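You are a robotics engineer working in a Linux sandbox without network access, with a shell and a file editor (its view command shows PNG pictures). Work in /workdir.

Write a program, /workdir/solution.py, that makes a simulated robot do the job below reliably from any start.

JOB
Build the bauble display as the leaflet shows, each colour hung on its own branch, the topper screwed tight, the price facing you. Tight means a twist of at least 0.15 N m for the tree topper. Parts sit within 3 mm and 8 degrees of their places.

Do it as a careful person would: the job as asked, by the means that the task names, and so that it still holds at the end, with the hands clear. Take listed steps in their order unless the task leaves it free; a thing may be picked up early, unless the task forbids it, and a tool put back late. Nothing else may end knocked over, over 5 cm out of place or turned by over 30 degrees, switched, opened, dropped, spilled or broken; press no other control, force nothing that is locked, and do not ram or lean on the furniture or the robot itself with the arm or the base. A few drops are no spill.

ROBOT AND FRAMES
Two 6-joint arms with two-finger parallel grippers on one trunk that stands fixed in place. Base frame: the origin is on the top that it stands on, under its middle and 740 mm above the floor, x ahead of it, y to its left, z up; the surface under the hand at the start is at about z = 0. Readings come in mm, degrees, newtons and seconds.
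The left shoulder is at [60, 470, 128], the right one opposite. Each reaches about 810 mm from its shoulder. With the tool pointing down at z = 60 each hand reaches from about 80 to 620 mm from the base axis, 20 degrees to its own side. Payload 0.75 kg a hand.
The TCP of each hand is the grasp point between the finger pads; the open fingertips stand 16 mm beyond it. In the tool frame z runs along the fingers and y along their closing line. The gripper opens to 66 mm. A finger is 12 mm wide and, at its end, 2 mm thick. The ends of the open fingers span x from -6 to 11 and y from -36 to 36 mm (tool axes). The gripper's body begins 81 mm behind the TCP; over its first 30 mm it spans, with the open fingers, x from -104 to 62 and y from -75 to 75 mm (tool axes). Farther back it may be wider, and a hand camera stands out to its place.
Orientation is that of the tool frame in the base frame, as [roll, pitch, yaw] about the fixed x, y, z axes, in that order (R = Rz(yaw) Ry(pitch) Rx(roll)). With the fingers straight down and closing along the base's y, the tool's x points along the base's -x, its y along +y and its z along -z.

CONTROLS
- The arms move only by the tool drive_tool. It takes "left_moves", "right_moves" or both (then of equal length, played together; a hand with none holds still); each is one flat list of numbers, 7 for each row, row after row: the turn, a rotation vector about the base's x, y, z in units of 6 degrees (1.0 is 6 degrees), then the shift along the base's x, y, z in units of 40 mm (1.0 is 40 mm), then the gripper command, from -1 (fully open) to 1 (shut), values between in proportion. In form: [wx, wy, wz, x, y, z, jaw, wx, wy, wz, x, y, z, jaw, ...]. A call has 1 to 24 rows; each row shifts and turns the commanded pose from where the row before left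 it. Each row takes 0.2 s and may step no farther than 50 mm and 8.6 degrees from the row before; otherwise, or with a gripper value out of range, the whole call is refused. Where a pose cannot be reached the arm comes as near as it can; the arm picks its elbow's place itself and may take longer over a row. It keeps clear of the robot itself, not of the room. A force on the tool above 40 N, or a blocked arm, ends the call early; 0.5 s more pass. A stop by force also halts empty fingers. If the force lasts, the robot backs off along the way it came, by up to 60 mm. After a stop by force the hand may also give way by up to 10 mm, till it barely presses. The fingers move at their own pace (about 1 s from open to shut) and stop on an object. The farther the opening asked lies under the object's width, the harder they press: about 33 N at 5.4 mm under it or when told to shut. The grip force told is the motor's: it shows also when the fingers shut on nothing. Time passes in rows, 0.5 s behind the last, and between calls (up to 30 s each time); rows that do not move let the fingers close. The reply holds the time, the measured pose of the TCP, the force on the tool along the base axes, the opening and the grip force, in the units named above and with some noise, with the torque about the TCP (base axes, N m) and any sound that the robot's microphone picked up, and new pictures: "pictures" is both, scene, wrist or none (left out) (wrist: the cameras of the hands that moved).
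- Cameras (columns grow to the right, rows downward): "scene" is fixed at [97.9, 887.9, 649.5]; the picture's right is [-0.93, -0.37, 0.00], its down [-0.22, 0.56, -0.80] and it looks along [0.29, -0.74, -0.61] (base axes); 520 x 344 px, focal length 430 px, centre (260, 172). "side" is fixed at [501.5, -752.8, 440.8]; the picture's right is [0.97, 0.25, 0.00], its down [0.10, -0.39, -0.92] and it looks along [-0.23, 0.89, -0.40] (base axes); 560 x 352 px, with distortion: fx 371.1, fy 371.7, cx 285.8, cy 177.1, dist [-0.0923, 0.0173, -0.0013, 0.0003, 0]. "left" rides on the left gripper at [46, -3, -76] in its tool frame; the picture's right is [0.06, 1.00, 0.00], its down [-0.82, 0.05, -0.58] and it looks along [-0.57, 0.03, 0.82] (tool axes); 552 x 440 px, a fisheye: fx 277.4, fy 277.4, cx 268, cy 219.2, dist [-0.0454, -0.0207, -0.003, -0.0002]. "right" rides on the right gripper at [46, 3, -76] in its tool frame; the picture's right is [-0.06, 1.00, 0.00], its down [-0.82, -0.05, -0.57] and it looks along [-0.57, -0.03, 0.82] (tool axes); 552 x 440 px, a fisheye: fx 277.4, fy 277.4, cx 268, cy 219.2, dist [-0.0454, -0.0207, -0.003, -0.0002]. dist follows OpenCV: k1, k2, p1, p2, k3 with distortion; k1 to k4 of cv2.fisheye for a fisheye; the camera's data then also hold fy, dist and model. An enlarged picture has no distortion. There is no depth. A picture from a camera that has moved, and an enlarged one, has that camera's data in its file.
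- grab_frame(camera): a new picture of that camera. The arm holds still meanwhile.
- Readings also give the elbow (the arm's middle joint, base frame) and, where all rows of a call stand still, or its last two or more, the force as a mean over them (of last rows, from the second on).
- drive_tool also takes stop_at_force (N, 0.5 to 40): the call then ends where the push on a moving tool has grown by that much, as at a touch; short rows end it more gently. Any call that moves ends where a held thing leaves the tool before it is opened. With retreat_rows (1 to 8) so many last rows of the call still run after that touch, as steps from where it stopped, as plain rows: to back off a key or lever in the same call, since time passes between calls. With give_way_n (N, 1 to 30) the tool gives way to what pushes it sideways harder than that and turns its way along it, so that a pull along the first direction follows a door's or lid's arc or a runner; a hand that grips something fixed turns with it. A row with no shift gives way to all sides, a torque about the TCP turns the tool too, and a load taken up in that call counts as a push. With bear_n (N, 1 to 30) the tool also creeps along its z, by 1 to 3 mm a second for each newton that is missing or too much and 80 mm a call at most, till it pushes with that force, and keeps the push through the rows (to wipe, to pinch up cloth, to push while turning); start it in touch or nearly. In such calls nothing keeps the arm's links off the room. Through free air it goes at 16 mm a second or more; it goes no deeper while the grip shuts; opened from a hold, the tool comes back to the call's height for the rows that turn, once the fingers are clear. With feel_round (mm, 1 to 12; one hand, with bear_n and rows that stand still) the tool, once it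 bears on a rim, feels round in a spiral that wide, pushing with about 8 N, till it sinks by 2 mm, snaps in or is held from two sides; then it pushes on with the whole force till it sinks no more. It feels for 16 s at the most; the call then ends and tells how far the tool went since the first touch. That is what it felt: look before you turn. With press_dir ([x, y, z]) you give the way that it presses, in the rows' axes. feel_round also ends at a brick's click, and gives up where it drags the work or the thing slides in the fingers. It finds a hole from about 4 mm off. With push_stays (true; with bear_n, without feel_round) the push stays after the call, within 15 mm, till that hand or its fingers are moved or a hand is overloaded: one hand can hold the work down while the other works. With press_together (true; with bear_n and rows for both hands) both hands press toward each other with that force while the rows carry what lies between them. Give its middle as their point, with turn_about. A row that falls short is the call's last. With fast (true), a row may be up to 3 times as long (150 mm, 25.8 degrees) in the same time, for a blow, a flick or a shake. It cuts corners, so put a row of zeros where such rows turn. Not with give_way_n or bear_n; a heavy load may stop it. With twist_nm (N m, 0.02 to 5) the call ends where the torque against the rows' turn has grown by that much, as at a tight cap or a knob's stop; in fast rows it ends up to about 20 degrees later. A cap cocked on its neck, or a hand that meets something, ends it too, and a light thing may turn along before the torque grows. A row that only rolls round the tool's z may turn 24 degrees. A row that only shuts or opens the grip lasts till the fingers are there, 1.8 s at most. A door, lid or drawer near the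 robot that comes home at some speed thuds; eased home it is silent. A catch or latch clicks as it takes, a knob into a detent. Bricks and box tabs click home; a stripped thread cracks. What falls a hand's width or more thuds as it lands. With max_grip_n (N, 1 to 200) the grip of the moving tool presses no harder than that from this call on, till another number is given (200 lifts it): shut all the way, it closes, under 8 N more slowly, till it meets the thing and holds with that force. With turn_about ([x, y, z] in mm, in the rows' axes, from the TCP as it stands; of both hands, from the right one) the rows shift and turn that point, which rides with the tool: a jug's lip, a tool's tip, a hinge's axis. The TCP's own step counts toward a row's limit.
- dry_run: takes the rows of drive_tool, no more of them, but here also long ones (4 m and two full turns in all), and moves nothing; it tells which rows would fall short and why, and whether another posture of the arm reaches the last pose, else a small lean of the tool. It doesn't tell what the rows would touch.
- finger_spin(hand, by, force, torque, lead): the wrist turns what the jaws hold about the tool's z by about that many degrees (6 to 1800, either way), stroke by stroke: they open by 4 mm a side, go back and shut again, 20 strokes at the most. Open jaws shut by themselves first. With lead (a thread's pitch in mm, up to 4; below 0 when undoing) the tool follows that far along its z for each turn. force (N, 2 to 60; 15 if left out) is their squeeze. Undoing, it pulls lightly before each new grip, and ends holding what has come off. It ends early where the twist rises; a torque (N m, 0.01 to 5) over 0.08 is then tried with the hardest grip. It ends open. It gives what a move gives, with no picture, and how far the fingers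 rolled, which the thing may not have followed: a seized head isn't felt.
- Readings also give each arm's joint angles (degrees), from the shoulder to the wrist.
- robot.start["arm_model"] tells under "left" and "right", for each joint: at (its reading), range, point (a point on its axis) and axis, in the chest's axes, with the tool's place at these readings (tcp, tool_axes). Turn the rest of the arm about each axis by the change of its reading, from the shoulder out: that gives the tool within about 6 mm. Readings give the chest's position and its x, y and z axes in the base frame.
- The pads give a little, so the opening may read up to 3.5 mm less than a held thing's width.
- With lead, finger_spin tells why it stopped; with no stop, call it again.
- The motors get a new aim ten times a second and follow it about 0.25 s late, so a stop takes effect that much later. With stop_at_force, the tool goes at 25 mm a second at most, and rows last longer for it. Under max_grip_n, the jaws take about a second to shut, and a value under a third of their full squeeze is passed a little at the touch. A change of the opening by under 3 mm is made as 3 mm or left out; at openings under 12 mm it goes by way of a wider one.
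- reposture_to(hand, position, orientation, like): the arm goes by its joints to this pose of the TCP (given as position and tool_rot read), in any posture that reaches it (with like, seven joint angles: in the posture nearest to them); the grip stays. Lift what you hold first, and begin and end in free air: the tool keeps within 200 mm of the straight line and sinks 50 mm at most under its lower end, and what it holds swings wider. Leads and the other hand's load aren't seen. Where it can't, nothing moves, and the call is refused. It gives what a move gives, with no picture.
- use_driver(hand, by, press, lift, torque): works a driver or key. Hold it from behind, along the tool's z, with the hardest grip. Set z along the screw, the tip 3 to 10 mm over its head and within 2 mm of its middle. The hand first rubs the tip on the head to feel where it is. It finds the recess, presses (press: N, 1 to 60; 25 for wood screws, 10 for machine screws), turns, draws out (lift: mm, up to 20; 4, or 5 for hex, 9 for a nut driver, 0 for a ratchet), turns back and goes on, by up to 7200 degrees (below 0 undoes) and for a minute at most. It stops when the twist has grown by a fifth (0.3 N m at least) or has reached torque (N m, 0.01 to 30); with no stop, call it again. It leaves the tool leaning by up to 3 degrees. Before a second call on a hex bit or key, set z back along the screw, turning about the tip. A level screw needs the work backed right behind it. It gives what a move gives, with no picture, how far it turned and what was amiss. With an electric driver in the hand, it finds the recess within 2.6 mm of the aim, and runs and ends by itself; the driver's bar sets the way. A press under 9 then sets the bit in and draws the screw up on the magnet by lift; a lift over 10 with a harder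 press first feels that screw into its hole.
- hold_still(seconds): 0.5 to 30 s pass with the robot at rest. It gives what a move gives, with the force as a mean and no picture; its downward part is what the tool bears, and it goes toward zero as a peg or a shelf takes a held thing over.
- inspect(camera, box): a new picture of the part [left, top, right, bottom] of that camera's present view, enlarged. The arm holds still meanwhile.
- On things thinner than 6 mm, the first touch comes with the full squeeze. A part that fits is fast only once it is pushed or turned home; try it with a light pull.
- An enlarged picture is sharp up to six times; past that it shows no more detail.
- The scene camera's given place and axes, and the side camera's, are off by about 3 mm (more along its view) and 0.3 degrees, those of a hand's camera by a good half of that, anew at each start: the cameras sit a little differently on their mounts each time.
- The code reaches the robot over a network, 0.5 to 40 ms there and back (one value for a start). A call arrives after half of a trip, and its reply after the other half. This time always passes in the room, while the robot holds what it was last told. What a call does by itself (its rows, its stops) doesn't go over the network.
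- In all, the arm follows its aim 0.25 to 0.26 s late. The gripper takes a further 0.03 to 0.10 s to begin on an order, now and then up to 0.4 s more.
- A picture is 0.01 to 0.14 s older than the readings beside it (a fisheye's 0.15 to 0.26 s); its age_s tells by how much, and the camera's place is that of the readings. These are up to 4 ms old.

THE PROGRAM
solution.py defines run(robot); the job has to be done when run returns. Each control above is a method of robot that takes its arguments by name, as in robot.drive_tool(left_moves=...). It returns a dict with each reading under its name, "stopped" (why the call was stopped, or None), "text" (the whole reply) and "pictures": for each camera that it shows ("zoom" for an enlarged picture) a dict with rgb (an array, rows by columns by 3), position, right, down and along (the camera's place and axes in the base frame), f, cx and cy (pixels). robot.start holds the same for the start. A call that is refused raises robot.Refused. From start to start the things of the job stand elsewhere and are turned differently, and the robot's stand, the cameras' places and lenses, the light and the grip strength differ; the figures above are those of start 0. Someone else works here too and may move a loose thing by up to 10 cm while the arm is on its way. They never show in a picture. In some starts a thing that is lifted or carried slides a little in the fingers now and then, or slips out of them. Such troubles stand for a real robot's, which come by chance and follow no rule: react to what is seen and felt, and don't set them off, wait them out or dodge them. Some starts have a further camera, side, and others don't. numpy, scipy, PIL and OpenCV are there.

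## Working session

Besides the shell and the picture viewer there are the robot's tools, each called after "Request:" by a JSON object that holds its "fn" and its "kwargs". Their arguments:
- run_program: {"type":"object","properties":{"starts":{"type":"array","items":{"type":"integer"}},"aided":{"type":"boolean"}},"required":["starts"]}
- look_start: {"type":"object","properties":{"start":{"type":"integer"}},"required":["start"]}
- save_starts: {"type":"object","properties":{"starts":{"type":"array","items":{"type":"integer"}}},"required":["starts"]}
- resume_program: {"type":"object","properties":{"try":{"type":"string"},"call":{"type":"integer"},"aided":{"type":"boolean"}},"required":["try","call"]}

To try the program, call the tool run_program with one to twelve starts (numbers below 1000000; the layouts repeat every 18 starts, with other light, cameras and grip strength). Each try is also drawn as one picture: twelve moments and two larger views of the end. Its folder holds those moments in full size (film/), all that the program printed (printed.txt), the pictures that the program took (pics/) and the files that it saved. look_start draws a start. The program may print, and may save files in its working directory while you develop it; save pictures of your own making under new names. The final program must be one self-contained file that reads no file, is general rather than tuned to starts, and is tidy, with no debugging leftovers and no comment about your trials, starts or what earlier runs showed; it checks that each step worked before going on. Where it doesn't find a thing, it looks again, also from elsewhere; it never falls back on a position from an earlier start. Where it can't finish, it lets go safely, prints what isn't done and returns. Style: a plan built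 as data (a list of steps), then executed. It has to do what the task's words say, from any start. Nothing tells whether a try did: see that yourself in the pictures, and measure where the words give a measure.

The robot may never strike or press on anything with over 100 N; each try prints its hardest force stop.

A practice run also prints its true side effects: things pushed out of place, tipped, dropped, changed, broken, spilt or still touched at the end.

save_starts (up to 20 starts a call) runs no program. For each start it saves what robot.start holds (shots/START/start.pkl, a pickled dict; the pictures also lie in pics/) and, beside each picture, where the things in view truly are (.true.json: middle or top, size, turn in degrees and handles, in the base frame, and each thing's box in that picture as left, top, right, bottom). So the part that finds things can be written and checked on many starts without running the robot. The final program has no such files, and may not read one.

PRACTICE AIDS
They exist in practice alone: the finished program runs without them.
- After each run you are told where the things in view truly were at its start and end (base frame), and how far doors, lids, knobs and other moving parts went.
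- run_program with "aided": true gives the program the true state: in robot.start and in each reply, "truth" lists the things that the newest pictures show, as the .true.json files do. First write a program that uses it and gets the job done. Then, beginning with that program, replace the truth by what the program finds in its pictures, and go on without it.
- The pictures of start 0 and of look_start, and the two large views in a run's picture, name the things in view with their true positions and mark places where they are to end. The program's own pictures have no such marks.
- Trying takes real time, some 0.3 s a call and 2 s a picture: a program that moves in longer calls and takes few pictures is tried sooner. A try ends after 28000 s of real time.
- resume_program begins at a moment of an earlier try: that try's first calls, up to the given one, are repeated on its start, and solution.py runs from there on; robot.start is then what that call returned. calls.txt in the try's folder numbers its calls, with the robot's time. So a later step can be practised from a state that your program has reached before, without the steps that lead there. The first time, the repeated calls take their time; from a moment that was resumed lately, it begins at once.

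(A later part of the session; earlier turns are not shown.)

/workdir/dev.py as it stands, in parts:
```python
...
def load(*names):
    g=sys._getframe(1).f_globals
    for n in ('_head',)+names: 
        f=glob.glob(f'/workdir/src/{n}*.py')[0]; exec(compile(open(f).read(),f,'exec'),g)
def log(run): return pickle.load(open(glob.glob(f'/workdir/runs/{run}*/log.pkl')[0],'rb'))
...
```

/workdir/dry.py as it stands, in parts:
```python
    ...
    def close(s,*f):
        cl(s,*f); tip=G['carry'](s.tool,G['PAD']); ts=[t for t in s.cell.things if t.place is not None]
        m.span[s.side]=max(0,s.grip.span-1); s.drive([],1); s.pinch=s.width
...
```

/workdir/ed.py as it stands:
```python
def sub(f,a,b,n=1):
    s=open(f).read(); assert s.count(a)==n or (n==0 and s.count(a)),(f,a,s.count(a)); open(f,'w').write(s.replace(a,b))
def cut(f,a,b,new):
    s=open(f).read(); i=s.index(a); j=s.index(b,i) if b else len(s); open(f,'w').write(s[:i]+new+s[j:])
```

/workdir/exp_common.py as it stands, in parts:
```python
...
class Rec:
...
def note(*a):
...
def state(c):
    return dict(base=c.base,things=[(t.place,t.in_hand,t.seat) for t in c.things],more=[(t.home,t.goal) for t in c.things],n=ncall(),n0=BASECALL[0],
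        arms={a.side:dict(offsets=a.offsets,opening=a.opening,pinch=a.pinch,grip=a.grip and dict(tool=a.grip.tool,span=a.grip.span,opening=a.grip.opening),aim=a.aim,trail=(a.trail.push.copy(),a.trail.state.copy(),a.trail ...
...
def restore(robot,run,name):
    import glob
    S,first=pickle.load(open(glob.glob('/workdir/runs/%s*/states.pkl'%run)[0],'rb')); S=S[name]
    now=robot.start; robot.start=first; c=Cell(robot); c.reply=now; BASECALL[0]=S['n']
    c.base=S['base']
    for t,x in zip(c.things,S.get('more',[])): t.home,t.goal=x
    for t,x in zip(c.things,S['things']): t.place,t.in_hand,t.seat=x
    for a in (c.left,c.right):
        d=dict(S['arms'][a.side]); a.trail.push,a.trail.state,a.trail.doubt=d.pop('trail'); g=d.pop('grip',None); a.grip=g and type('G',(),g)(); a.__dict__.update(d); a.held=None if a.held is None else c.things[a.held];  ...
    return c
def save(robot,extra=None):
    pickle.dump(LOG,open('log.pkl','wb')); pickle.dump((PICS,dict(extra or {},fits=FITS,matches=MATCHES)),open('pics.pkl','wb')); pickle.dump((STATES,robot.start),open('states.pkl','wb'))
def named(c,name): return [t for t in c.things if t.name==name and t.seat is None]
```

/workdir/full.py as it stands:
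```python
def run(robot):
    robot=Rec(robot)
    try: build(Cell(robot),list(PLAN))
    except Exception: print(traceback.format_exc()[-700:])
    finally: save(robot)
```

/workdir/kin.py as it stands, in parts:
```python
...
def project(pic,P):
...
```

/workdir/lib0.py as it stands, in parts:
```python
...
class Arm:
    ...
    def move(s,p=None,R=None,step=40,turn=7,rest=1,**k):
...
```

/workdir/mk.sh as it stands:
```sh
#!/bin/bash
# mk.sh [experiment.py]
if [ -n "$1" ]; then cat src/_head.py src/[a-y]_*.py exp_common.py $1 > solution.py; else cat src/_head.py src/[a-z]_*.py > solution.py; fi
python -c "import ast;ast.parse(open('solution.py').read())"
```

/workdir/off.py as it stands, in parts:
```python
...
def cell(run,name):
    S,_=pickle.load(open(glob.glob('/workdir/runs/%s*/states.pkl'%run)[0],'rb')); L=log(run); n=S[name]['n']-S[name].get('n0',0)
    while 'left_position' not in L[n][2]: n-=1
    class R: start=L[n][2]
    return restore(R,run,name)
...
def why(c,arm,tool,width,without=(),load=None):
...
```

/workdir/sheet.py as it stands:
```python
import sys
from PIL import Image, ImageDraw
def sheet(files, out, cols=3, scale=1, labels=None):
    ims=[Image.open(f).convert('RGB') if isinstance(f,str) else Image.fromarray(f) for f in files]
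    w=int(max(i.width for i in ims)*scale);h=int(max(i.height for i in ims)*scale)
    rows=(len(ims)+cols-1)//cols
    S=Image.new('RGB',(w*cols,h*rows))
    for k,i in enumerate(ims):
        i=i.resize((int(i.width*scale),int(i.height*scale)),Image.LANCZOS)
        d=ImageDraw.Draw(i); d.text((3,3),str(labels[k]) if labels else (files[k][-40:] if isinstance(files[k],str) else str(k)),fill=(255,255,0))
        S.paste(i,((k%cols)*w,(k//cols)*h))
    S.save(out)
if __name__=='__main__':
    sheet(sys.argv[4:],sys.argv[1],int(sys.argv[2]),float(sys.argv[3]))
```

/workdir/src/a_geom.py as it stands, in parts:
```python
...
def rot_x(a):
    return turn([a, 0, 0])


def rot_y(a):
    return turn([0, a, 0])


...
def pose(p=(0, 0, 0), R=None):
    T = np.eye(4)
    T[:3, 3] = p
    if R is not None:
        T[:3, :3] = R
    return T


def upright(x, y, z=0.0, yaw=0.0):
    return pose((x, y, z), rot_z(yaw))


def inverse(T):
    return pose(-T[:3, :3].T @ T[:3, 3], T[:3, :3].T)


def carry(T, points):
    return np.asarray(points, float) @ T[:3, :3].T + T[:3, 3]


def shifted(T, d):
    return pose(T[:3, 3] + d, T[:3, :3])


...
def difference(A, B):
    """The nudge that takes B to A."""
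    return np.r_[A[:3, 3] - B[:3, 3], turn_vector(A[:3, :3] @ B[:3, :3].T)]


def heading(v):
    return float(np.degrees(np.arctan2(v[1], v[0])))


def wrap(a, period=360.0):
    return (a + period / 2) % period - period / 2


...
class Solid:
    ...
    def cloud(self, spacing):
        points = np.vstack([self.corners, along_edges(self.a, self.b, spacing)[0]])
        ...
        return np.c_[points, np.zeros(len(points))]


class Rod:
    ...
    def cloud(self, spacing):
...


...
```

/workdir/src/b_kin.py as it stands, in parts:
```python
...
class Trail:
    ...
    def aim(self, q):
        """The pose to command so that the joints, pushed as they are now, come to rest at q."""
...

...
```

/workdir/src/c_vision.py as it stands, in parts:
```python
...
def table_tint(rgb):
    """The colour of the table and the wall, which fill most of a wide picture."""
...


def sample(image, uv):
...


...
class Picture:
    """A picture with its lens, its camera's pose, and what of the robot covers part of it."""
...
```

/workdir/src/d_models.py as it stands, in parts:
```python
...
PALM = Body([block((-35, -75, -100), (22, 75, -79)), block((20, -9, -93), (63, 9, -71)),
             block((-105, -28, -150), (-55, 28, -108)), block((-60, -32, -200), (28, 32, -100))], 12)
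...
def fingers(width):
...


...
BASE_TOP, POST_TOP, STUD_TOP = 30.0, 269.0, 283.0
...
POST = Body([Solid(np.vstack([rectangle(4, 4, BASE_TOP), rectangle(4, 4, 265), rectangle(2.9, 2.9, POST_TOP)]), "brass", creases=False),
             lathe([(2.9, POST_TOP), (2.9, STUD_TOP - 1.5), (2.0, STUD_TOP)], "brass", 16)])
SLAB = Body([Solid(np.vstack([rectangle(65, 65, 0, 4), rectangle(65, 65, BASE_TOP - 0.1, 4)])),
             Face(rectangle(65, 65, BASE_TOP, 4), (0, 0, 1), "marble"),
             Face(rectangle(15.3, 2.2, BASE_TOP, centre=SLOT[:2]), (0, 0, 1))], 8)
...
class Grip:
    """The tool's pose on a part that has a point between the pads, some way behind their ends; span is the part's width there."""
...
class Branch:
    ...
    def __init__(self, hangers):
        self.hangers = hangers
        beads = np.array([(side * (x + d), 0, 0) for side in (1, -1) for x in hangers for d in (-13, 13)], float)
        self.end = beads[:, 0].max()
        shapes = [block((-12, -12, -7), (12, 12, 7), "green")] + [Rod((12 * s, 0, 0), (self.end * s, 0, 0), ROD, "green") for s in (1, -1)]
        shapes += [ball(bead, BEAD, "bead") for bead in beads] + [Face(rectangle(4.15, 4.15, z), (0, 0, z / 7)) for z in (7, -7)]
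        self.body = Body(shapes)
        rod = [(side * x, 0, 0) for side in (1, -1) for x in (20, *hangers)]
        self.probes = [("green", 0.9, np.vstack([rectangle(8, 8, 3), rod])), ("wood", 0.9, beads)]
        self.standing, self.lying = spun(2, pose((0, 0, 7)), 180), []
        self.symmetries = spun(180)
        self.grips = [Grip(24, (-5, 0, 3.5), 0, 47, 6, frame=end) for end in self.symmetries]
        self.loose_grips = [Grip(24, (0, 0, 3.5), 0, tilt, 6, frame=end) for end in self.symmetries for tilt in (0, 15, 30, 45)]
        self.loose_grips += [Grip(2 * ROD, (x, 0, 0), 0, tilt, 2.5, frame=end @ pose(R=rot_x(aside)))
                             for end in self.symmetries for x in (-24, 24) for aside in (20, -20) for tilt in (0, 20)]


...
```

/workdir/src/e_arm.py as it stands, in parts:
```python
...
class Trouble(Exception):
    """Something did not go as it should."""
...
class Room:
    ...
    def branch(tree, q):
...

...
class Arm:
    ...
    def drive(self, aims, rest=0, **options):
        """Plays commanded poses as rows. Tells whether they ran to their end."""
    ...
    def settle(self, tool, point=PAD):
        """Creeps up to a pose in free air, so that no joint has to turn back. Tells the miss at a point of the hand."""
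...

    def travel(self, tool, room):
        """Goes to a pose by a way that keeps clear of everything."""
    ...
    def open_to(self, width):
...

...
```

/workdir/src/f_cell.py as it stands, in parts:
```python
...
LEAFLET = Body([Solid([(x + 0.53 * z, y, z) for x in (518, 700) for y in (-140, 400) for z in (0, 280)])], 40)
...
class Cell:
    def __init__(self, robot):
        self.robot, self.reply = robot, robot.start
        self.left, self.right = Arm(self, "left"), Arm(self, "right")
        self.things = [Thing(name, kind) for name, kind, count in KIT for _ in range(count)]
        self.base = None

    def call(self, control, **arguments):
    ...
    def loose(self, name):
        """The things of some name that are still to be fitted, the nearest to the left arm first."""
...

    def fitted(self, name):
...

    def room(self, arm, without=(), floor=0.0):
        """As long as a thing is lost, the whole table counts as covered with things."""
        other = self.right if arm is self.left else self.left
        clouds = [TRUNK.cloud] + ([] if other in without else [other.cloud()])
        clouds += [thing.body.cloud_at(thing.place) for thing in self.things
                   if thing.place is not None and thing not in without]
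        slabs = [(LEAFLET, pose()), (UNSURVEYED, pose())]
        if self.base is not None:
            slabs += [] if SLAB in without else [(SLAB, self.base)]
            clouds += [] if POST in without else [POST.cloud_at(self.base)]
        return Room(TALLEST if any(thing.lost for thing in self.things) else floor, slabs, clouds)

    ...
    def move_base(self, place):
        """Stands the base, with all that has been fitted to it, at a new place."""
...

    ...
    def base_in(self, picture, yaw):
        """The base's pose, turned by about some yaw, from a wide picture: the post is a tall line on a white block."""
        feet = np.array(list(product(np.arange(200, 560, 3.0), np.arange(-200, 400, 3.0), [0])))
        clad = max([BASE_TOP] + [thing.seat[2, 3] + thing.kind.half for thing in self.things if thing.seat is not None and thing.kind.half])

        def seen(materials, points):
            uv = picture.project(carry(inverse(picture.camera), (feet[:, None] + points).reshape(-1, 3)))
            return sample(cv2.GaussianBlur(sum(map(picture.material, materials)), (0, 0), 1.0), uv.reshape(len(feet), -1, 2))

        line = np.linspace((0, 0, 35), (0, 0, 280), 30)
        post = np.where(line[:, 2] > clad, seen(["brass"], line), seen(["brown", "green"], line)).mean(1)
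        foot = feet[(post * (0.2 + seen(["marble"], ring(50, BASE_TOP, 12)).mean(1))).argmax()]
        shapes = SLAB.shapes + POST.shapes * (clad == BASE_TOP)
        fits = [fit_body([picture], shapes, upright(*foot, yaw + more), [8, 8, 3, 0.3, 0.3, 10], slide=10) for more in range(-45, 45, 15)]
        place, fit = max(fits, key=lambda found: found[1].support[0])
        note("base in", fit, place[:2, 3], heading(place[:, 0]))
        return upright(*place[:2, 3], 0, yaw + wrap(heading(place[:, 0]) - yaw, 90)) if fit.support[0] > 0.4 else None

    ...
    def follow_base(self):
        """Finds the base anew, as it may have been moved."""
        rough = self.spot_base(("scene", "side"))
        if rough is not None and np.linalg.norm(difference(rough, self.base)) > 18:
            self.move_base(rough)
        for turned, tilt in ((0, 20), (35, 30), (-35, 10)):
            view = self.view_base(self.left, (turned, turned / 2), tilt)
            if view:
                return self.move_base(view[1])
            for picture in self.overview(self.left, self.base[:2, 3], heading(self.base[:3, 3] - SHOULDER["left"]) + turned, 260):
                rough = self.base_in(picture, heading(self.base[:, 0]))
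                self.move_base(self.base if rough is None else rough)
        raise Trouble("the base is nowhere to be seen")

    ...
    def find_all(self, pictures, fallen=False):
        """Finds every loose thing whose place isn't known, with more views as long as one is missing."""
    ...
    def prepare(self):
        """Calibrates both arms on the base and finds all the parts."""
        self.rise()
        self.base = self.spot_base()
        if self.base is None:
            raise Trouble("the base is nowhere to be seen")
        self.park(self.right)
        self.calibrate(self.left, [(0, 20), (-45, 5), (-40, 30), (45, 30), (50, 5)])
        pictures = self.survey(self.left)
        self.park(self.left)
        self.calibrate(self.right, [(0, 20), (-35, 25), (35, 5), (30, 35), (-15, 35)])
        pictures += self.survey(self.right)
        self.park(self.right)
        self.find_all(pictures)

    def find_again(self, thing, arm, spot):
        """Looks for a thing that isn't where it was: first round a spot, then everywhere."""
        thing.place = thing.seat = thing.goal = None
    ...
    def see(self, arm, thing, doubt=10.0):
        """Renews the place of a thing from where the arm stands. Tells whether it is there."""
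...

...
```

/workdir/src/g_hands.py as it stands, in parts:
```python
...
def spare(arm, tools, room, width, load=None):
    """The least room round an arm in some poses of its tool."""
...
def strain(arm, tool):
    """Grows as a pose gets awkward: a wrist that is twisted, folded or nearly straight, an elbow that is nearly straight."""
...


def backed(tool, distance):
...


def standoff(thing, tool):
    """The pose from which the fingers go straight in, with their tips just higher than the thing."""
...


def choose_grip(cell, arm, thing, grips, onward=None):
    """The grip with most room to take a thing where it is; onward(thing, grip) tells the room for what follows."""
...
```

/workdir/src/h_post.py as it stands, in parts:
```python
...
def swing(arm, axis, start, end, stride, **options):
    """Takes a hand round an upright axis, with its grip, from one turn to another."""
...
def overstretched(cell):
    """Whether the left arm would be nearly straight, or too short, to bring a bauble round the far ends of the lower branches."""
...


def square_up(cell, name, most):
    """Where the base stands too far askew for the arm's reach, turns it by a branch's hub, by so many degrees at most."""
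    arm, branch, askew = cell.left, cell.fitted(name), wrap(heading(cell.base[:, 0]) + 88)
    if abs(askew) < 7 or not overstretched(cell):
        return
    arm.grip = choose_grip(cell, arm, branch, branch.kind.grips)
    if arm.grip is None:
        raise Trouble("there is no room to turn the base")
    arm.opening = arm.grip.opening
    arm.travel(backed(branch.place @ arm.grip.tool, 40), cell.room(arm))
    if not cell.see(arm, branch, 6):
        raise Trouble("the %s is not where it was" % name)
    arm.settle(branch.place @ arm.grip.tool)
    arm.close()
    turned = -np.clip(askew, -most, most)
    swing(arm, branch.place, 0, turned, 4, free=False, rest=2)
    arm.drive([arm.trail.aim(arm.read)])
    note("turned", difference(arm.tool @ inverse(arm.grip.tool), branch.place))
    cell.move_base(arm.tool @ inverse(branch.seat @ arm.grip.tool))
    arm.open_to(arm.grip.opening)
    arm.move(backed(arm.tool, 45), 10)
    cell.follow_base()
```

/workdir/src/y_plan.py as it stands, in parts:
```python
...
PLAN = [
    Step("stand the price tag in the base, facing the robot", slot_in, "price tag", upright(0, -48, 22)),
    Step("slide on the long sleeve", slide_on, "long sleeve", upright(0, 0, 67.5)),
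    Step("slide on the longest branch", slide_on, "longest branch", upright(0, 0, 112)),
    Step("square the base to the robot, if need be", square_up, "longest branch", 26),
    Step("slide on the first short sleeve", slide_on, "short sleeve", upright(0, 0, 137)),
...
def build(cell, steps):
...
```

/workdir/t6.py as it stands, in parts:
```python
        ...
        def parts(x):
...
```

```bash
cd /workdir && for s in 4 1; do echo == $s; grep -E "stroke|gap" runs/032_start$s/notes.txt | tail -12; done; echo; grep -E "turned|base in|view base|mark" runs/032_start16/notes.txt | tail -12
```

```text
== 4
656 stroke [0.2 0.8 0.0 0.3 0.5 0.9] [0.2 -0.2 1.4 -1.2 -0.6 1.0] 30.6
660 gap 1.0 [0.1 0.2 0.0 0.0 0.0 -0.0]
669 stroke [0.3 0.6 -0.2 0.2 0.2 0.8] [0.4 0.5 -0.1 -0.7 -0.5 1.0] 30.6
673 gap 0.8 [-0.1 -0.4 0.0 0.0 0.0 -0.1]
682 stroke [0.8 0.7 -0.1 0.1 0.5 0.2] [0.6 0.4 -0.7 -0.7 -0.6 0.7] 30.6
686 gap 0.6 [0.2 0.3 0.0 0.0 0.0 -0.0]
695 stroke [0.7 1.1 -0.3 0.1 0.2 0.7] [0.3 0.1 0.0 -0.5 -0.5 0.8] 30.6
699 gap 0.3 [0.2 -0.0 0.0 0.0 0.0 -0.0]
708 stroke [0.2 1.0 -0.2 0.2 0.8 2.1] [-1.7 -2.2 -0.3 -0.7 -0.3 1.2] 30.6
712 gap 0.2 [-2.1 -1.7 0.0 0.0 0.0 -4.2]
717 stroke [2.0 4.8] [-0.4 0.4 0.6 -1.3 -0.2 1.8] 30.9
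721 gap 1.0 [-0.1 0.3 0.0 0.0 0.0 -0.1]
== 1
710 stroke [0.1 -0.1 0.4 1.1 0.7 0.1] [0.3 1.3 -0.2 -0.3 -0.6 0.0] 30.5
714 gap 1.0 [0.4 -0.0 0.0 0.0 0.0 -0.1]
723 stroke [-0.1 -0.2 0.3 1.1 1.2 0.2] [-0.1 0.7 0.2 -0.3 -0.5 -0.2] 30.5
727 gap 1.0 [-0.4 -0.1 0.0 0.0 0.0 -0.1]
736 stroke [-0.4 -0.2 0.5 1.1 0.2 0.5] [0.2 0.0 0.3 -0.4 -0.4 -0.2] 30.5
740 gap 0.5 [0.0 -0.3 0.0 0.0 0.0 0.0]
749 stroke [-0.1 0.0 0.5 0.9 0.4 0.3] [0.3 1.2 -0.4 -0.2 -0.4 -0.2] 30.5
753 gap 0.5 [0.3 0.3 0.0 0.0 0.0 -0.1]
762 stroke [-0.3 -0.1 0.7 0.6 0.5 0.9] [-0.1 -0.6 0.2 -0.6 -0.1 -0.0] 30.5
766 gap 0.0 [-0.0 0.1 0.0 0.0 0.0 -4.5]
772 stroke [0.9 1.7 3.3] [-0.1 0.9 -0.9 -0.8 -0.0 0.6] 30.5
776 gap 0.6 [0.7 0.5 0.0 0.0 0.0 -0.2]

15 view base pic6 sup 0.96/356 [7.4 3.0 2.5 -1.1 -1.0 0.8]
18 view base pic7 sup 0.93/347 [-1.4 0.3 -3.2 0.0 -0.5 -0.1]
21 view base pic8 sup 0.96/433 [0.2 0.7 -0.7 0.1 -0.2 0.0]
48 view base pic16 sup 0.90/317 [-10.7 7.8 0.8 0.8 1.3 1.6]
51 view base pic17 sup 0.95/281 [3.0 1.5 -3.5 0.2 -0.8 -0.3]
54 view base pic18 sup 0.90/345 [0.0 -0.5 3.5 0.3 -0.2 -0.2]
57 view base pic19 sup 0.93/371 [-0.8 -0.5 1.1 -0.2 -0.1 -0.3]
67 == mark ready
109 == mark s1
149 == mark s2
208 == mark s3
218 turned [-3.5 -4.1 2.4 -0.4 -0.8 24.5]
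```

```bash
cd /workdir && export OMP_NUM_THREADS=1 OPENBLAS_NUM_THREADS=1 && python - <<'E'
from ed import *
sub('src/f_cell.py',"shapes = SLAB.shapes + POST.shapes * (clad == BASE_TOP)","shapes = SLAB.shapes + (POST.shapes if clad == BASE_TOP else [])")
E
./mk.sh full.py; cat > t40.py <<'E'
from off import *
c=cell('032_start13','ready'); t=named(c,'price tag')[0]; arm=c.left
print(t.place, heading(t.place[:,0]), c.base[:3,3], heading(c.base[:,0]))
LAY=pickle.load(open('/workdir/layouts.pkl','rb')); print(LAY[13][1][-1][:3,3],heading(LAY[13][1][-1][:,0]))
seat=upright(0,-48,22)
room=c.room(arm,[t],-12)
for g in t.kind.grips:
    tool=t.place@g.tool
    lowest = carry(tool, np.vstack([PALM.cloud[:, :3], fingers(round(g.opening)).cloud[:, :3]]))[:, 2].min()
    ts=[tool, standoff(t, tool), shifted(tool, [0, 0, 40])]
    tools = [c.base @ seat @ pose((0, 0, 3), rot_x(l) @ rot_y(l * np.sign(g.tool[0, 3]))) @ g.tool for l in (0, 7)]
    print(tool[:3,2].round(2),round(lowest),[round(spare(arm,[x],room,g.opening),1) for x in ts],why(c,arm,tool,g.opening,[t]),[round(spare(arm,[x],c.room(arm,[t]),g.opening),1) for x in tools+[backed(tools[0], 45), shifted(tools[0], [0, 0, 30])]],round(strain(arm,tools[0]),1))
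E
python t40.py; cat runs/032_start13/printed.txt
```

```text
[[ -0.1   1.    0.  492.3]
 [ -1.   -0.1  -0.  355.9]
 [ -0.   -0.    1.    4.4]
 [  0.    0.    0.    1. ]] -94.74852210963037 [403.8 132.7   0. ] -73.41914496294126
[487.3 356.1   0. ] -94.0
[-0.  -0.5 -0.9] 16 [np.float64(-8.8), np.float64(14.9), np.float64(9.8)] [('red bauble14/p', np.float64(-8.8)), ('leaflet/p', np.float64(6.6))] [np.float64(3.1), np.float64(4.4), np.float64(11.0), np.float64(3.1)] 0.9
[-0.  -0.5 -0.9] 16 [np.float64(-3.7), np.float64(12.7), np.float64(11.2)] [('gold bauble17/p', np.float64(1.9)), ('red bauble14/p', np.float64(2.0))] [np.float64(6.5), np.float64(4.2), np.float64(23.6), np.float64(10.5)] 2.5
[-0.1 -0.6 -0.8] 16 [np.float64(-8.8), np.float64(11.1), np.float64(6.2)] [('red bauble14/p', np.float64(-8.8)), ('leaflet/p', np.float64(6.6))] [np.float64(6.6), np.float64(4.5), np.float64(11.0), np.float64(7.0)] 1.4
[-0.1 -0.6 -0.8] 16 [np.float64(-7.7), np.float64(7.1), np.float64(9.3)] [('gold bauble17/p', np.float64(-7.7)), ('red bauble14/p', np.float64(-7.7))] [np.float64(6.4), np.float64(4.3), np.float64(28.0), np.float64(13.6)] 2.3
[-0.  -0.4 -0.9] 16 [np.float64(-8.6), np.float64(12.5), np.float64(12.5)] [('red bauble14/p', np.float64(-8.6)), ('leaflet/p', np.float64(6.6))] [np.float64(-3.5), np.float64(4.4), np.float64(7.0), np.float64(-3.5)] 0.6
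[-0.  -0.4 -0.9] 16 [np.float64(-4.1), np.float64(12.8), np.float64(11.9)] [('leaflet/p', np.float64(6.6)), ('gold bauble17/p', np.float64(11.0))] [np.float64(6.7), np.float64(4.2), np.float64(16.9), np.float64(10.5)] 2.5
[-0.1 -0.6 -0.8] 16 [np.float64(-8.8), np.float64(3.3), np.float64(-0.5)] [('red bauble14/p', np.float64(-8.8)), ('gold bauble17/p', np.float64(2.0))] [np.float64(6.7), np.float64(4.7), np.float64(12.8), np.float64(11.0)] 2.3
[-0.1 -0.6 -0.8] 16 [np.float64(-16.2), np.float64(2.8), np.float64(9.3)] [('red bauble14/p', np.float64(-16.2)), ('gold bauble17/p', np.float64(-15.1))] [np.float64(6.5), np.float64(4.4), np.float64(30.0), np.float64(17.2)] 2.6
[ 0.   0.5 -0.9] 16 [np.float64(0.2), np.float64(19.5), np.float64(18.9)] [('leaflet/f', np.float64(19.5)), ('blue bauble15/p', np.float64(20.0))] [np.float64(3.1), np.float64(4.4), np.float64(11.0), np.float64(3.1)] 4.7
[ 0.   0.5 -0.9] 16 [np.float64(-2.9), np.float64(16.4), np.float64(15.8)] [('leaflet/f', np.float64(19.5)), ('blue bauble15/p', np.float64(20.0))] [np.float64(6.5), np.float64(4.2), np.float64(23.6), np.float64(10.5)] 2.0
[ 0.1  0.6 -0.8] 16 [np.float64(-2.3), np.float64(17.2), np.float64(16.4)] [('leaflet/f', np.float64(18.9)), ('blue bauble15/p', np.float64(21.1))] [np.float64(6.6), -inf, -inf, np.float64(7.0)] 7.5
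[ 0.1  0.6 -0.8] 16 [np.float64(-6.3), np.float64(13.2), np.float64(12.4)] [('slab/p', np.float64(17.7)), ('leaflet/f', np.float64(18.9))] [np.float64(6.4), -inf, -inf, np.float64(13.6)] 5.9
[ 0.   0.4 -0.9] 16 [np.float64(2.3), np.float64(21.4), np.float64(21.0)] [('blue bauble15/p', np.float64(19.4)), ('leaflet/f', np.float64(19.9))] [np.float64(-3.5), np.float64(4.4), np.float64(7.0), np.float64(-3.5)] 3.8
[ 0.   0.4 -0.9] 16 [np.float64(0.1), np.float64(19.3), np.float64(18.9)] [('blue bauble15/p', np.float64(19.4)), ('leaflet/f', np.float64(19.9))] [np.float64(6.7), np.float64(4.2), np.float64(16.9), np.float64(10.5)] 1.0
[ 0.1  0.6 -0.8] 16 [np.float64(-5.1), np.float64(14.5), np.float64(13.6)] [('leaflet/f', np.float64(18.3)), ('blue bauble15/p', np.float64(23.0))] [-inf, -inf, -inf, -inf] inf
[ 0.1  0.6 -0.8] 16 [np.float64(-10.0), np.float64(9.7), np.float64(8.7)] [('slab/p', np.float64(6.5)), ('leaflet/f', np.float64(18.3))] [-inf, -inf, -inf, -inf] inf
stand the price tag in the base, facing the robot: there is no room to take the price tag
stand the price tag in the base, facing the robot: there is no room to take the price tag
stand the price tag in the base, facing the robot: there is no room to take the price tag
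stand the price tag in the base, facing the robot: there is no room to take the price tag
stand the price tag in the base, facing the robot: there is no room to take the price tag
Stopped: it has gone wrong too often
Not done: stand the price tag in the base, facing the robot
```

```bash
cd /workdir && ls shots/13 shots/13/pics; python - <<'E'
import json,glob
for f in glob.glob('shots/13/pics/*scene.true.json')+glob.glob('shots/13/*scene.true.json'):
    d=json.load(open(f)); print(str(d)[:1500])
E
python - <<'E'
import cv2,numpy as np,pickle
ims=[pickle.load(open(f'/workdir/shots/{k}/start.pkl','rb'))['pictures']['scene']['rgb'] for k in range(18)]
from sheet import sheet
sheet(ims,'v/a.png',4,0.8,list(range(18)))
E
```

```text
shots/13:
pics
start.pkl

shots/13/pics:
000_left.json
000_left.png
000_left.true.json
000_right.json
000_right.png
000_right.true.json
000_scene.json
000_scene.png
000_scene.true.json
000_side.json
000_side.png
000_side.true.json
{'time_s': 0.0, 'things': [{'name': 'marble base', 'centre': [406.0, 141.0, 141.0], 'size': [130.0, 130.0, 283.0], 'yaw': -72.0, 'tilt': 0, 'foot_top_z': [0.0, 283.0], 'box': [198, 88, 266, 192]}, {'name': 'long sleeve', 'centre': [428.0, 24.0, 38.0], 'size': [22.0, 22.0, 75.0], 'yaw': -89.0, 'tilt': 0, 'foot_top_z': [0.0, 75.0], 'box': [240, 108, 250, 140]}, {'name': 'longest branch', 'centre': [305.0, -213.0, 7.0], 'size': [282.0, 24.0, 14.0], 'yaw': 5.0, 'tilt': 0, 'foot_top_z': [0.0, 14.0], 'box': [272, 85, 309, 95]}, {'name': 'hooked bauble', 'centre': [309.0, 472.0, 47.0], 'size': [40.0, 40.0, 80.0], 'yaw': -94.0, 'tilt': 0, 'foot_top_z': [7.0, 87.0], 'box': [192, 276, 218, 315]}, {'name': 'hooked bauble', 'centre': [365.0, 409.0, 47.0], 'size': [40.0, 40.0, 80.0], 'yaw': -94.0, 'tilt': 0, 'foot_top_z': [7.0, 87.0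], 'box': [179, 235, 204, 273]}, {'name': 'hooked bauble', 'centre': [362.0, 349.0, 47.0], 'size': [40.0, 40.0, 80.0], 'yaw': -94.0, 'tilt': 0, 'foot_top_z': [7.0, 87.0], 'box': [198, 211, 221, 247]}, {'name': 'hooked bauble', 'centre': [489.0, 461.0, 47.0], 'size': [40.0, 40.0, 80.0], 'yaw': -94.0, 'tilt': 0, 'foot_top_z': [7.0, 87.0], 'box': [98, 237, 123, 275]}, {'name': 'short sleeve', 'centre': [176.0, 220.0, 18.0], 'size': [22.0, 22.0, 36.0], 'yaw': -85.0, 'tilt': 0, 'foot_top_z': [0.0, 36.0], 'box': [323, 207, 337, 228]}, {'name': 'long branch', 'centre': [381.0, -150.0, 7.0], 'size': [234.0, 24.0, 14.0], 'yaw': 3.0, 'tilt': 0, 'foot_top_z': [0.0, 14.0],
```

View /workdir/v/a.png

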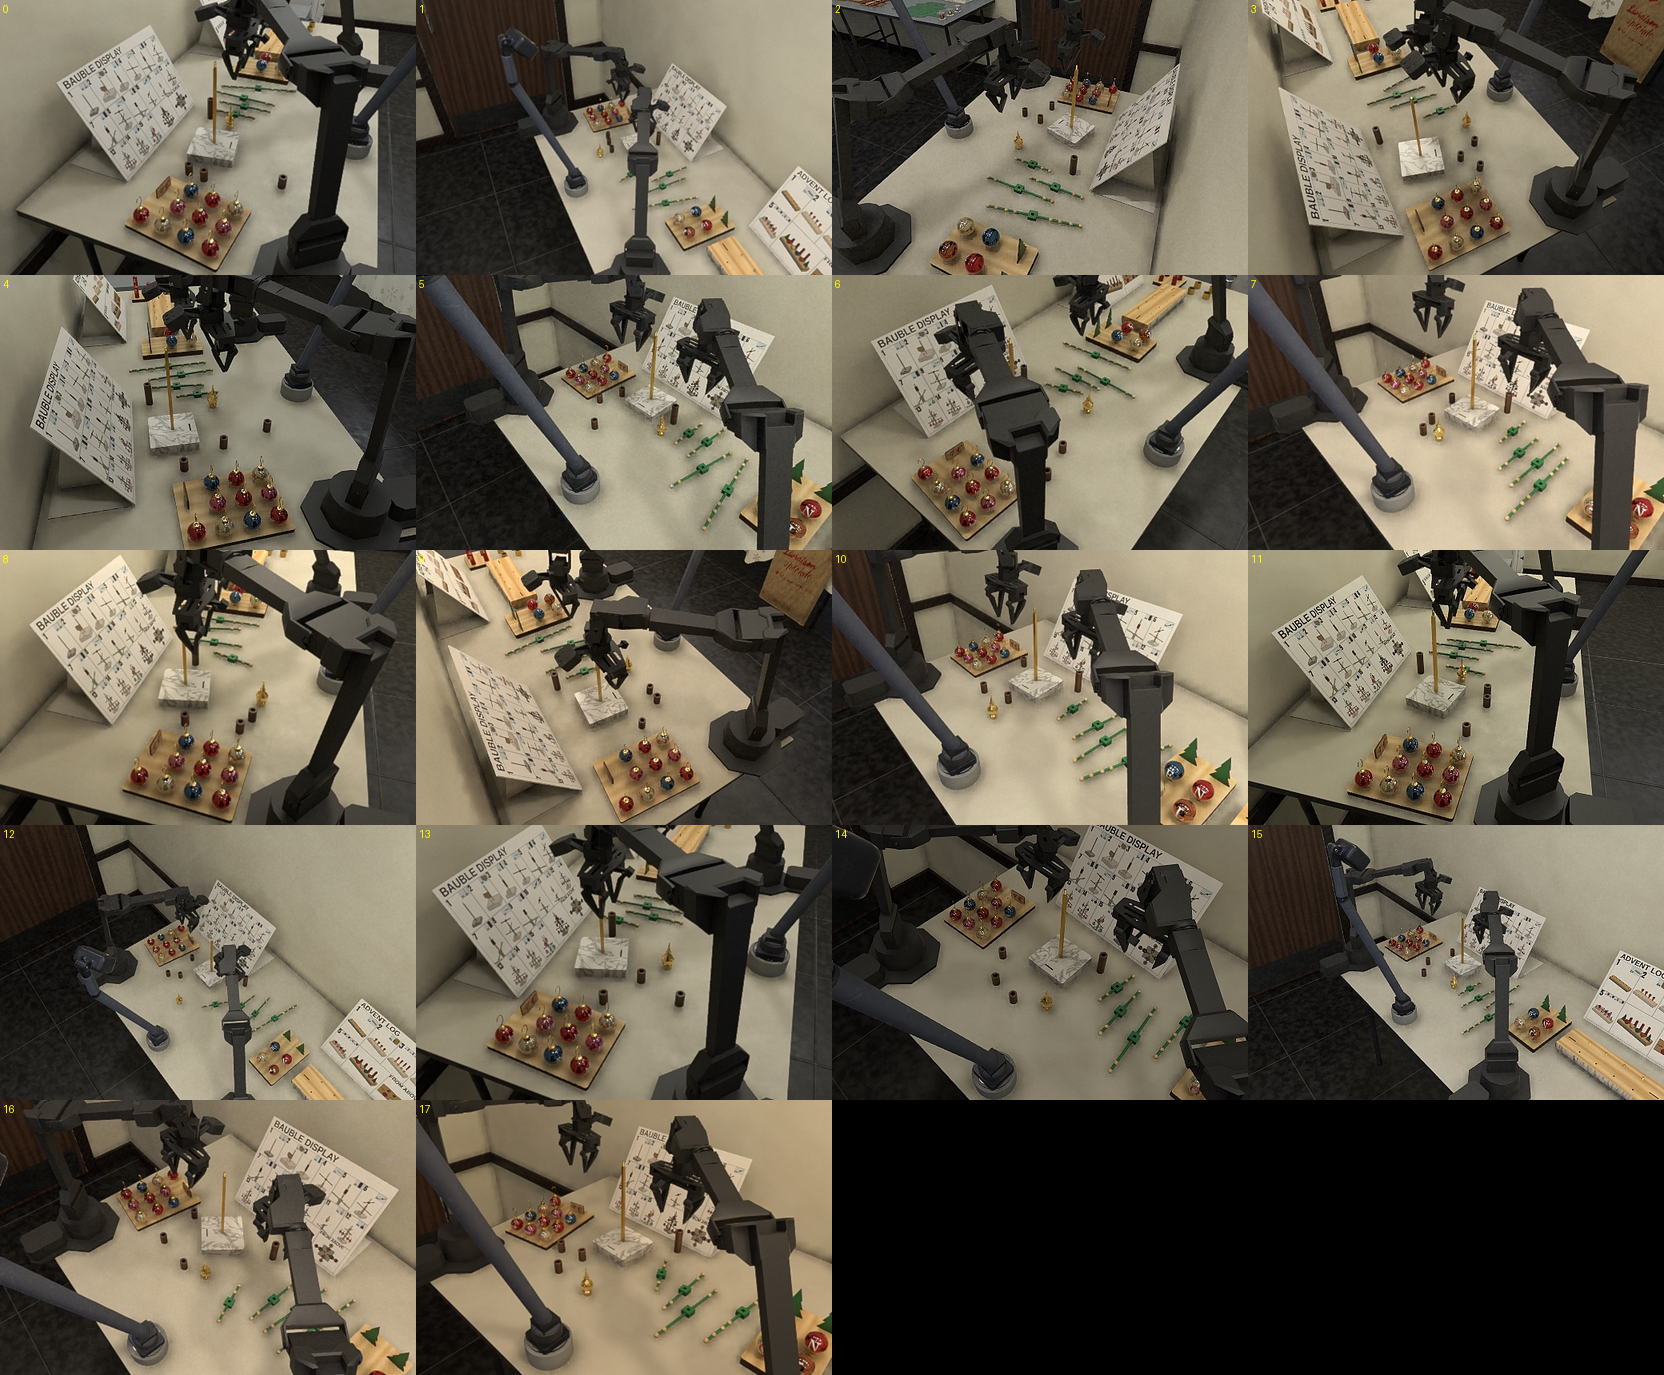

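```bash
cd /workdir && export OMP_NUM_THREADS=1 && cat > t41.py <<'E'
from off import *
from sheet import sheet
ims=[]
for k in range(18):
    d=pickle.load(open(f'/workdir/shots/{k}/start.pkl','rb'))['pictures']['scene']
    P=Picture(d,table_tint(d['rgb']))
    xs=np.arange(640,400,-1.); ys=np.arange(480,-220,-1.5)
    pts=np.array([(x,y,0) for x in xs for y in ys]); uv=P.project(carry(inverse(P.camera),pts)).reshape(len(xs),len(ys),2)
    im=np.clip(sample(P.colour,uv)*1.2,0,255).astype(np.uint8)
    for x in (518,550): im[int(640-x),::3]=(255,0,0)
    for y in (400,350,-140): im[::3,int((480-y)/1.5)]=(255,0,0)
    ims.append(im)
sheet(ims,'v/a.png',3,1,list(range(18)))
E
python t41.py
```

```text
(no output)
```

View /workdir/v/a.png

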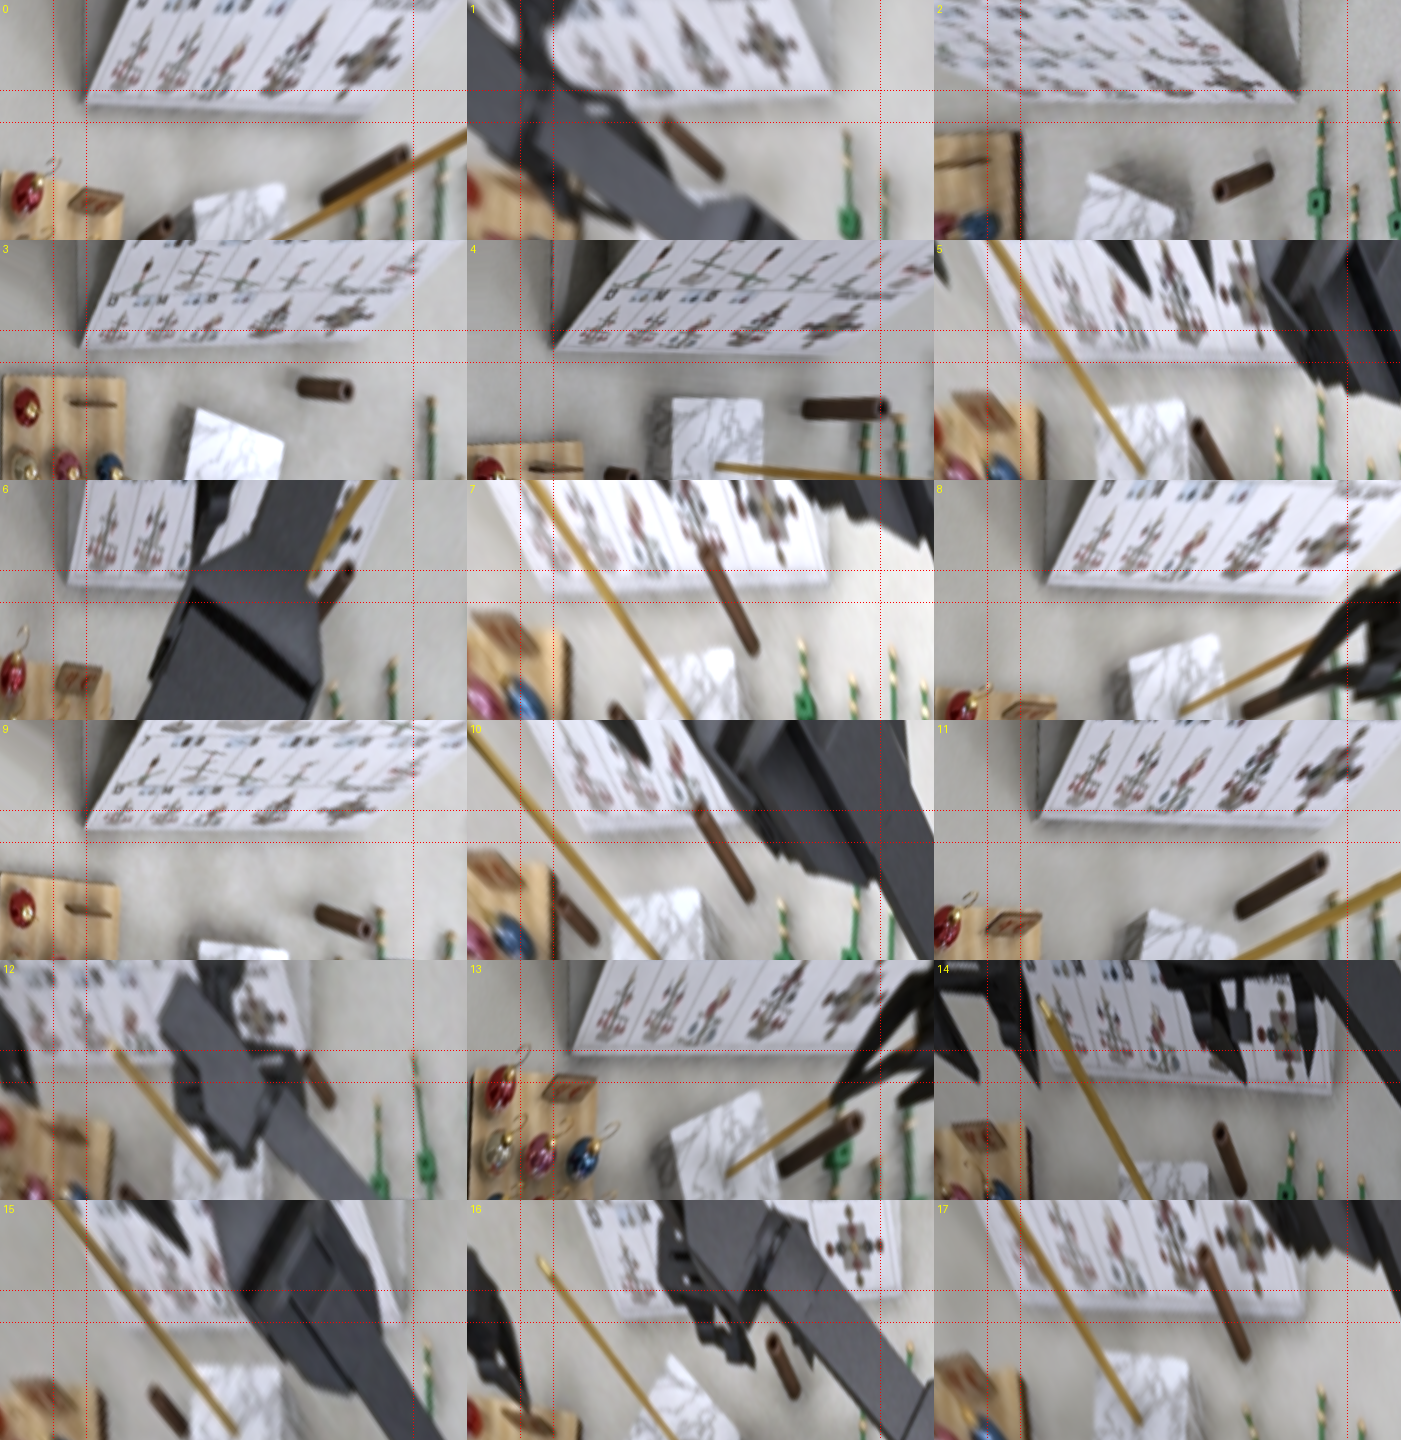

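```bash
cd /workdir && python - <<'E'
from dev import *
L=log('032_start16')
for i in range(212,222):
    n,k,r=L[i]
    if 'left_position' in r: print(i,n,r['left_position'],r['left_tool_rot'],r['left_grip_width'],r['left_grip_force'],r['left_ft_torque'],r['left_contact_force'])
E
```

```text
212 drive_tool [382.3, 158.5, 123.8] [177.5, 45.0, 52.3] 42.2 0.1 [0.09, 0.16, -0.21] [3.2, -0.3, 3.6]
213 drive_tool [379.7, 156.9, 122.2] [178.1, 45.0, 53.2] 42.2 0.0 [0.11, 0.08, -0.18] [13.2, -5.0, -2.3]
214 drive_tool [378.7, 154.3, 122.1] [177.8, 44.9, 52.8] 42.2 0.1 [-0.05, 0.24, -0.16] [12.9, -5.4, -1.9]
215 drive_tool [378.0, 154.5, 121.5] [177.4, 45.0, 52.7] 23.4 23.9 [0.13, 0.21, -0.25] [14.4, -6.8, -0.2]
216 drive_tool [378.0, 154.5, 121.5] [177.4, 45.0, 52.7] 23.4 23.8 [0.1, 0.2, -0.25] [15.5, -6.6, -0.1]
217 drive_tool [372.9, 156.9, 122.7] [175.2, 45.3, 75.7] 28.2 24.2 [-0.43, 0.17, -0.87] [12.3, -6.1, 0.1]
218 drive_tool [371.0, 155.2, 123.4] [175.5, 45.3, 75.8] 27.2 23.9 [-0.57, 0.01, -0.13] [8.1, -2.6, -0.5]
219 drive_tool [371.7, 154.9, 123.8] [175.2, 45.5, 75.8] 42.2 0.0 [0.09, 0.21, -0.27] [9.4, -5.1, -1.9]
220 drive_tool [378.1, 187.2, 155.0] [175.1, 45.5, 76.1] 42.2 0.1 [-0.09, -0.15, 0.23] [-0.4, -1.5, -8.3]
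```

```bash
cd /workdir && export OMP_NUM_THREADS=1 OPENBLAS_NUM_THREADS=1 && python - <<'E'
from ed import *
f='src/f_cell.py'
sub(f,"        self.base = None\n","        self.base, self.leaflet = None, pose()\n")
sub(f,"slabs = [(LEAFLET, pose()),","slabs = [(LEAFLET, self.leaflet),")
sub(f,"np.linalg.norm(difference(rough, self.base)) > 18","np.linalg.norm(difference(rough, self.base) * [1, 1, 0, 0, 0, 3]) > 35")
sub(f,'''        """Calibrates both arms on the base and finds all the parts."""''','''        """Calibrates both arms on the base and finds all the parts. The leaflet can stand no nearer than the tray's far edge."""''')
sub(f,'''        self.find_all(pictures)

''','''        self.find_all(pictures)
        self.leaflet = pose((max(0, self.loose("price tag")[0].place[0, 3] + 40 - LEAFLET.low[0]), 0, 0))

''')
f='src/h_post.py'
cut(f,'def square_up',None,'''def turn_base(cell, branch, by):
    """Turns the base by a branch's hub. The pads give, so it may follow only part of the way."""
    arm = cell.left
    arm.grip = choose_grip(cell, arm, branch, branch.kind.deep_grips)
    if arm.grip is None:
        raise Trouble("there is no room to turn the base")
    arm.opening = arm.grip.opening
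    arm.travel(backed(branch.place @ arm.grip.tool, 45), cell.room(arm))
    if not cell.see(arm, branch, 6):
        raise Trouble("the %s is not where it was" % branch.name)
    arm.settle(branch.place @ arm.grip.tool)
    arm.close()
    swing(arm, branch.place, 0, by, 4, free=False, rest=2)
    arm.drive([arm.trail.aim(arm.read)])
    note("turned", difference(arm.tool @ inverse(arm.grip.tool), branch.place), arm.width)
    arm.open_to(arm.grip.opening)
    arm.move(backed(arm.tool, 50), 10)
    arm.trace = []
    cell.move_base(cell.base @ upright(0, 0, 0, 0.7 * by))
    cell.follow_base()


def square_up(cell, name, most):
    """Where the base stands too far askew for the arm's reach, turns it toward the robot, by so many degrees at most."""
    goal = heading(cell.base[:, 0]) - np.clip(wrap(heading(cell.base[:, 0]) + 88), -most, most)
    for _ in range(4):
        by = wrap(goal - heading(cell.base[:, 0]))
        if abs(by) > 4 and overstretched(cell):
            turn_base(cell, cell.fitted(name), by + 3 * np.sign(by))
''')
sub('src/d_models.py','''        self.loose_grips = [Grip(24, (0, 0, 3.5)''','''        self.deep_grips = [Grip(24, (0, 0, 0), 0, 48, 11, frame=end) for end in self.symmetries]
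        self.loose_grips = [Grip(24, (0, 0, 3.5)''')
E
cat > res.py <<'E'
RES=('032_start16','s3')
def run(robot):
    robot=Rec(robot)
    try:
        c=restore(robot,*RES); n=0 if RES[1]=='ready' else int(RES[1][1:])
        if n==0: c.leaflet = pose((max(0, c.loose("price tag")[0].place[0, 3] + 40 - LEAFLET.low[0]), 0, 0))
        build(c,list(PLAN[n:]))
    except Exception: print(traceback.format_exc()[-700:])
    finally: save(robot)
E
python - <<'E'
from ed import *
sub('exp_common.py',"return dict(base=c.base,","return dict(leaflet=c.leaflet,base=c.base,")
sub('exp_common.py',"c.base=S['base']","c.base=S['base']; c.leaflet=S.get('leaflet',pose())")
E
./mk.sh res.py; cat dry.py
```

```text
# dry.py [layouts]: kinematic run of solution.py with perfect perception
import time,json,sys,pickle,traceback,os
from mock import Mock
LAY=pickle.load(open('layouts.pkl','rb'))
def go(k):
    G={}; exec(compile(open('solution.py').read(),'solution.py','exec'),G); np=G['np']; G['save']=lambda *x:0
    class F: support=[1,1]; counts=[99,99]; information=np.eye(6); x=0
    base,places=LAY[k]; m=Mock(k,G); C=G['Cell']; A=G['Arm']; out=[]; cells=[]
    C.base_in=lambda s,p,y:base if s.base is None else None; G['fit_body']=lambda p,sh,pl,*a,**o:(pl,F); A.calibrate_mount=lambda s:F; A.zoom=lambda s,*a,**k:type('P',(),dict(cover=[],camera=s.tool@s.mount,f=500))()
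    C.cover=lambda *a,**k:[]; C.calibrate=lambda *a:0
    if not os.environ.get('FULL'): C.survey=lambda *a:[]
    def rec(pics,things,**k):
        for t,p in zip(things,places):
            if t.place is None and t.in_hand is None: t.place=p
    G['recognise']=rec; G['note']=lambda *a:out.append(a) if a[0]=='dry' else 0; G['mark']=lambda *a:0
    G['topper_gap']=lambda c,t:(setattr(t,'place',c.base@G['pose']((0,0,269))),0)[1]
    cl=A.close
    def close(s,*f):
        cl(s,*f); tip=G['carry'](s.tool,G['PAD']); ts=[t for t in s.cell.things if t.place is not None]
        m.span[s.side]=max(0,s.grip.span-1); s.drive([],1); s.pinch=s.width
    A.close=close
    G['print']=lambda *a,**k:out.append(a); G['traceback']=type('T',(),dict(format_exc=lambda:traceback.format_exc()[-int(os.environ.get('TB',70)):],print_exc=staticmethod(lambda file=None:out.append((traceback.format_exc()[-int(os.environ.get('TB',70)):],))))); t=time.time()
    try: G['run'](m)
    except Exception: out.append((traceback.format_exc()[-600:],))
    return f"{k} calls {m.calls} rows {m.rows} {time.time()-t:.0f}s "+' | '.join(' '.join(str(x) for x in a if str(x)!='dry') for a in out if not str(a[0]).startswith('lon('))
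if __name__=='__main__':
    from multiprocessing import Pool
    for r in Pool(2).imap(go,list(map(int,sys.argv[1:])) or range(18)): print(r,flush=True)
```

Request:
{"fn": "resume_program", "kwargs": {"try": "032_start16", "call": 208}}

```text
start 16: the program ran to its end; ended at 1734 s after 1006 calls; force stops 0; side effects: none; picture: runs/033_start16/film.png
truly, at the start (base frame, mm): marble base middle [375.0, 151.0, 141.0], turned -128.0 degrees; long sleeve middle [446.0, -4.0, 38.0], turned -103.0 degrees; longest branch middle [383.0, -237.0, 7.0], turned -7.0 degrees; hooked bauble middle [228.0, 487.0, 47.0], turned -97.0 degrees; hooked bauble middle [280.0, 420.0, 47.0], turned -97.0 degrees; hooked bauble middle [272.0, 360.0, 47.0], turned -97.0 degrees; hooked bauble middle [406.0, 464.0, 47.0], turned -97.0 degrees; short sleeve middle [224.0, 257.0, 18.0], turned -110.0 degrees; long branch middle [372.0, -169.0, 7.0], turned -5.0 degrees; hooked bauble middle [213.0, 368.0, 47.0], turned -97.0 degrees; hooked bauble middle [347.0, 472.0, 47.0], turned -97.0 degrees; short sleeve middle [360.0, 277.0, 18.0], turned -94.0 degrees; short branch middle [345.0, -109.0, 7.0], turned 1.0 degrees; hooked bauble middle [287.0, 479.0, 47.0], turned -97.0 degrees; hooked bauble middle [332.0, 353.0, 47.0], turned -97.0 degrees; short sleeve middle [216.0, 139.0, 18.0], turned -65.0 degrees
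truly, at the end (base frame, mm): marble base middle [372.0, 145.0, 141.0], turned -117.0 degrees; long sleeve middle [371.0, 145.0, 68.0], turned 153.0 degrees; longest branch middle [372.0, 145.0, 112.0], turned 66.0 degrees; hooked bauble middle [345.0, 86.0, 78.0], turned -24.0 degrees; hooked bauble middle [398.0, 204.0, 78.0], turned -24.0 degrees; hooked bauble middle [321.0, 33.0, 78.0], turned -24.0 degrees; hooked bauble middle [421.0, 256.0, 78.0], turned -25.0 degrees; short sleeve middle [371.0, 146.0, 137.0], turned 113.0 degrees; long branch middle [372.0, 145.0, 162.0], turned 153.0 degrees; hooked bauble middle [458.0, 100.0, 128.0], turned -117.0 degrees; hooked bauble middle [284.0, 190.0, 128.0], turned -117.0 degrees; short sleeve middle [371.0, 145.0, 187.0], turned -171.0 degrees; short branch middle [371.0, 145.0, 212.0], turned 61.0 degrees; hooked bauble middle [407.0, 210.0, 178.0], turned -29.0 degrees; hooked bauble middle [335.0, 80.0, 178.0], turned -28.0 degrees; short sleeve middle [372.0, 145.0, 237.0], turned -115.0 degrees
screw the topper tight: the topper is not on the stud
```

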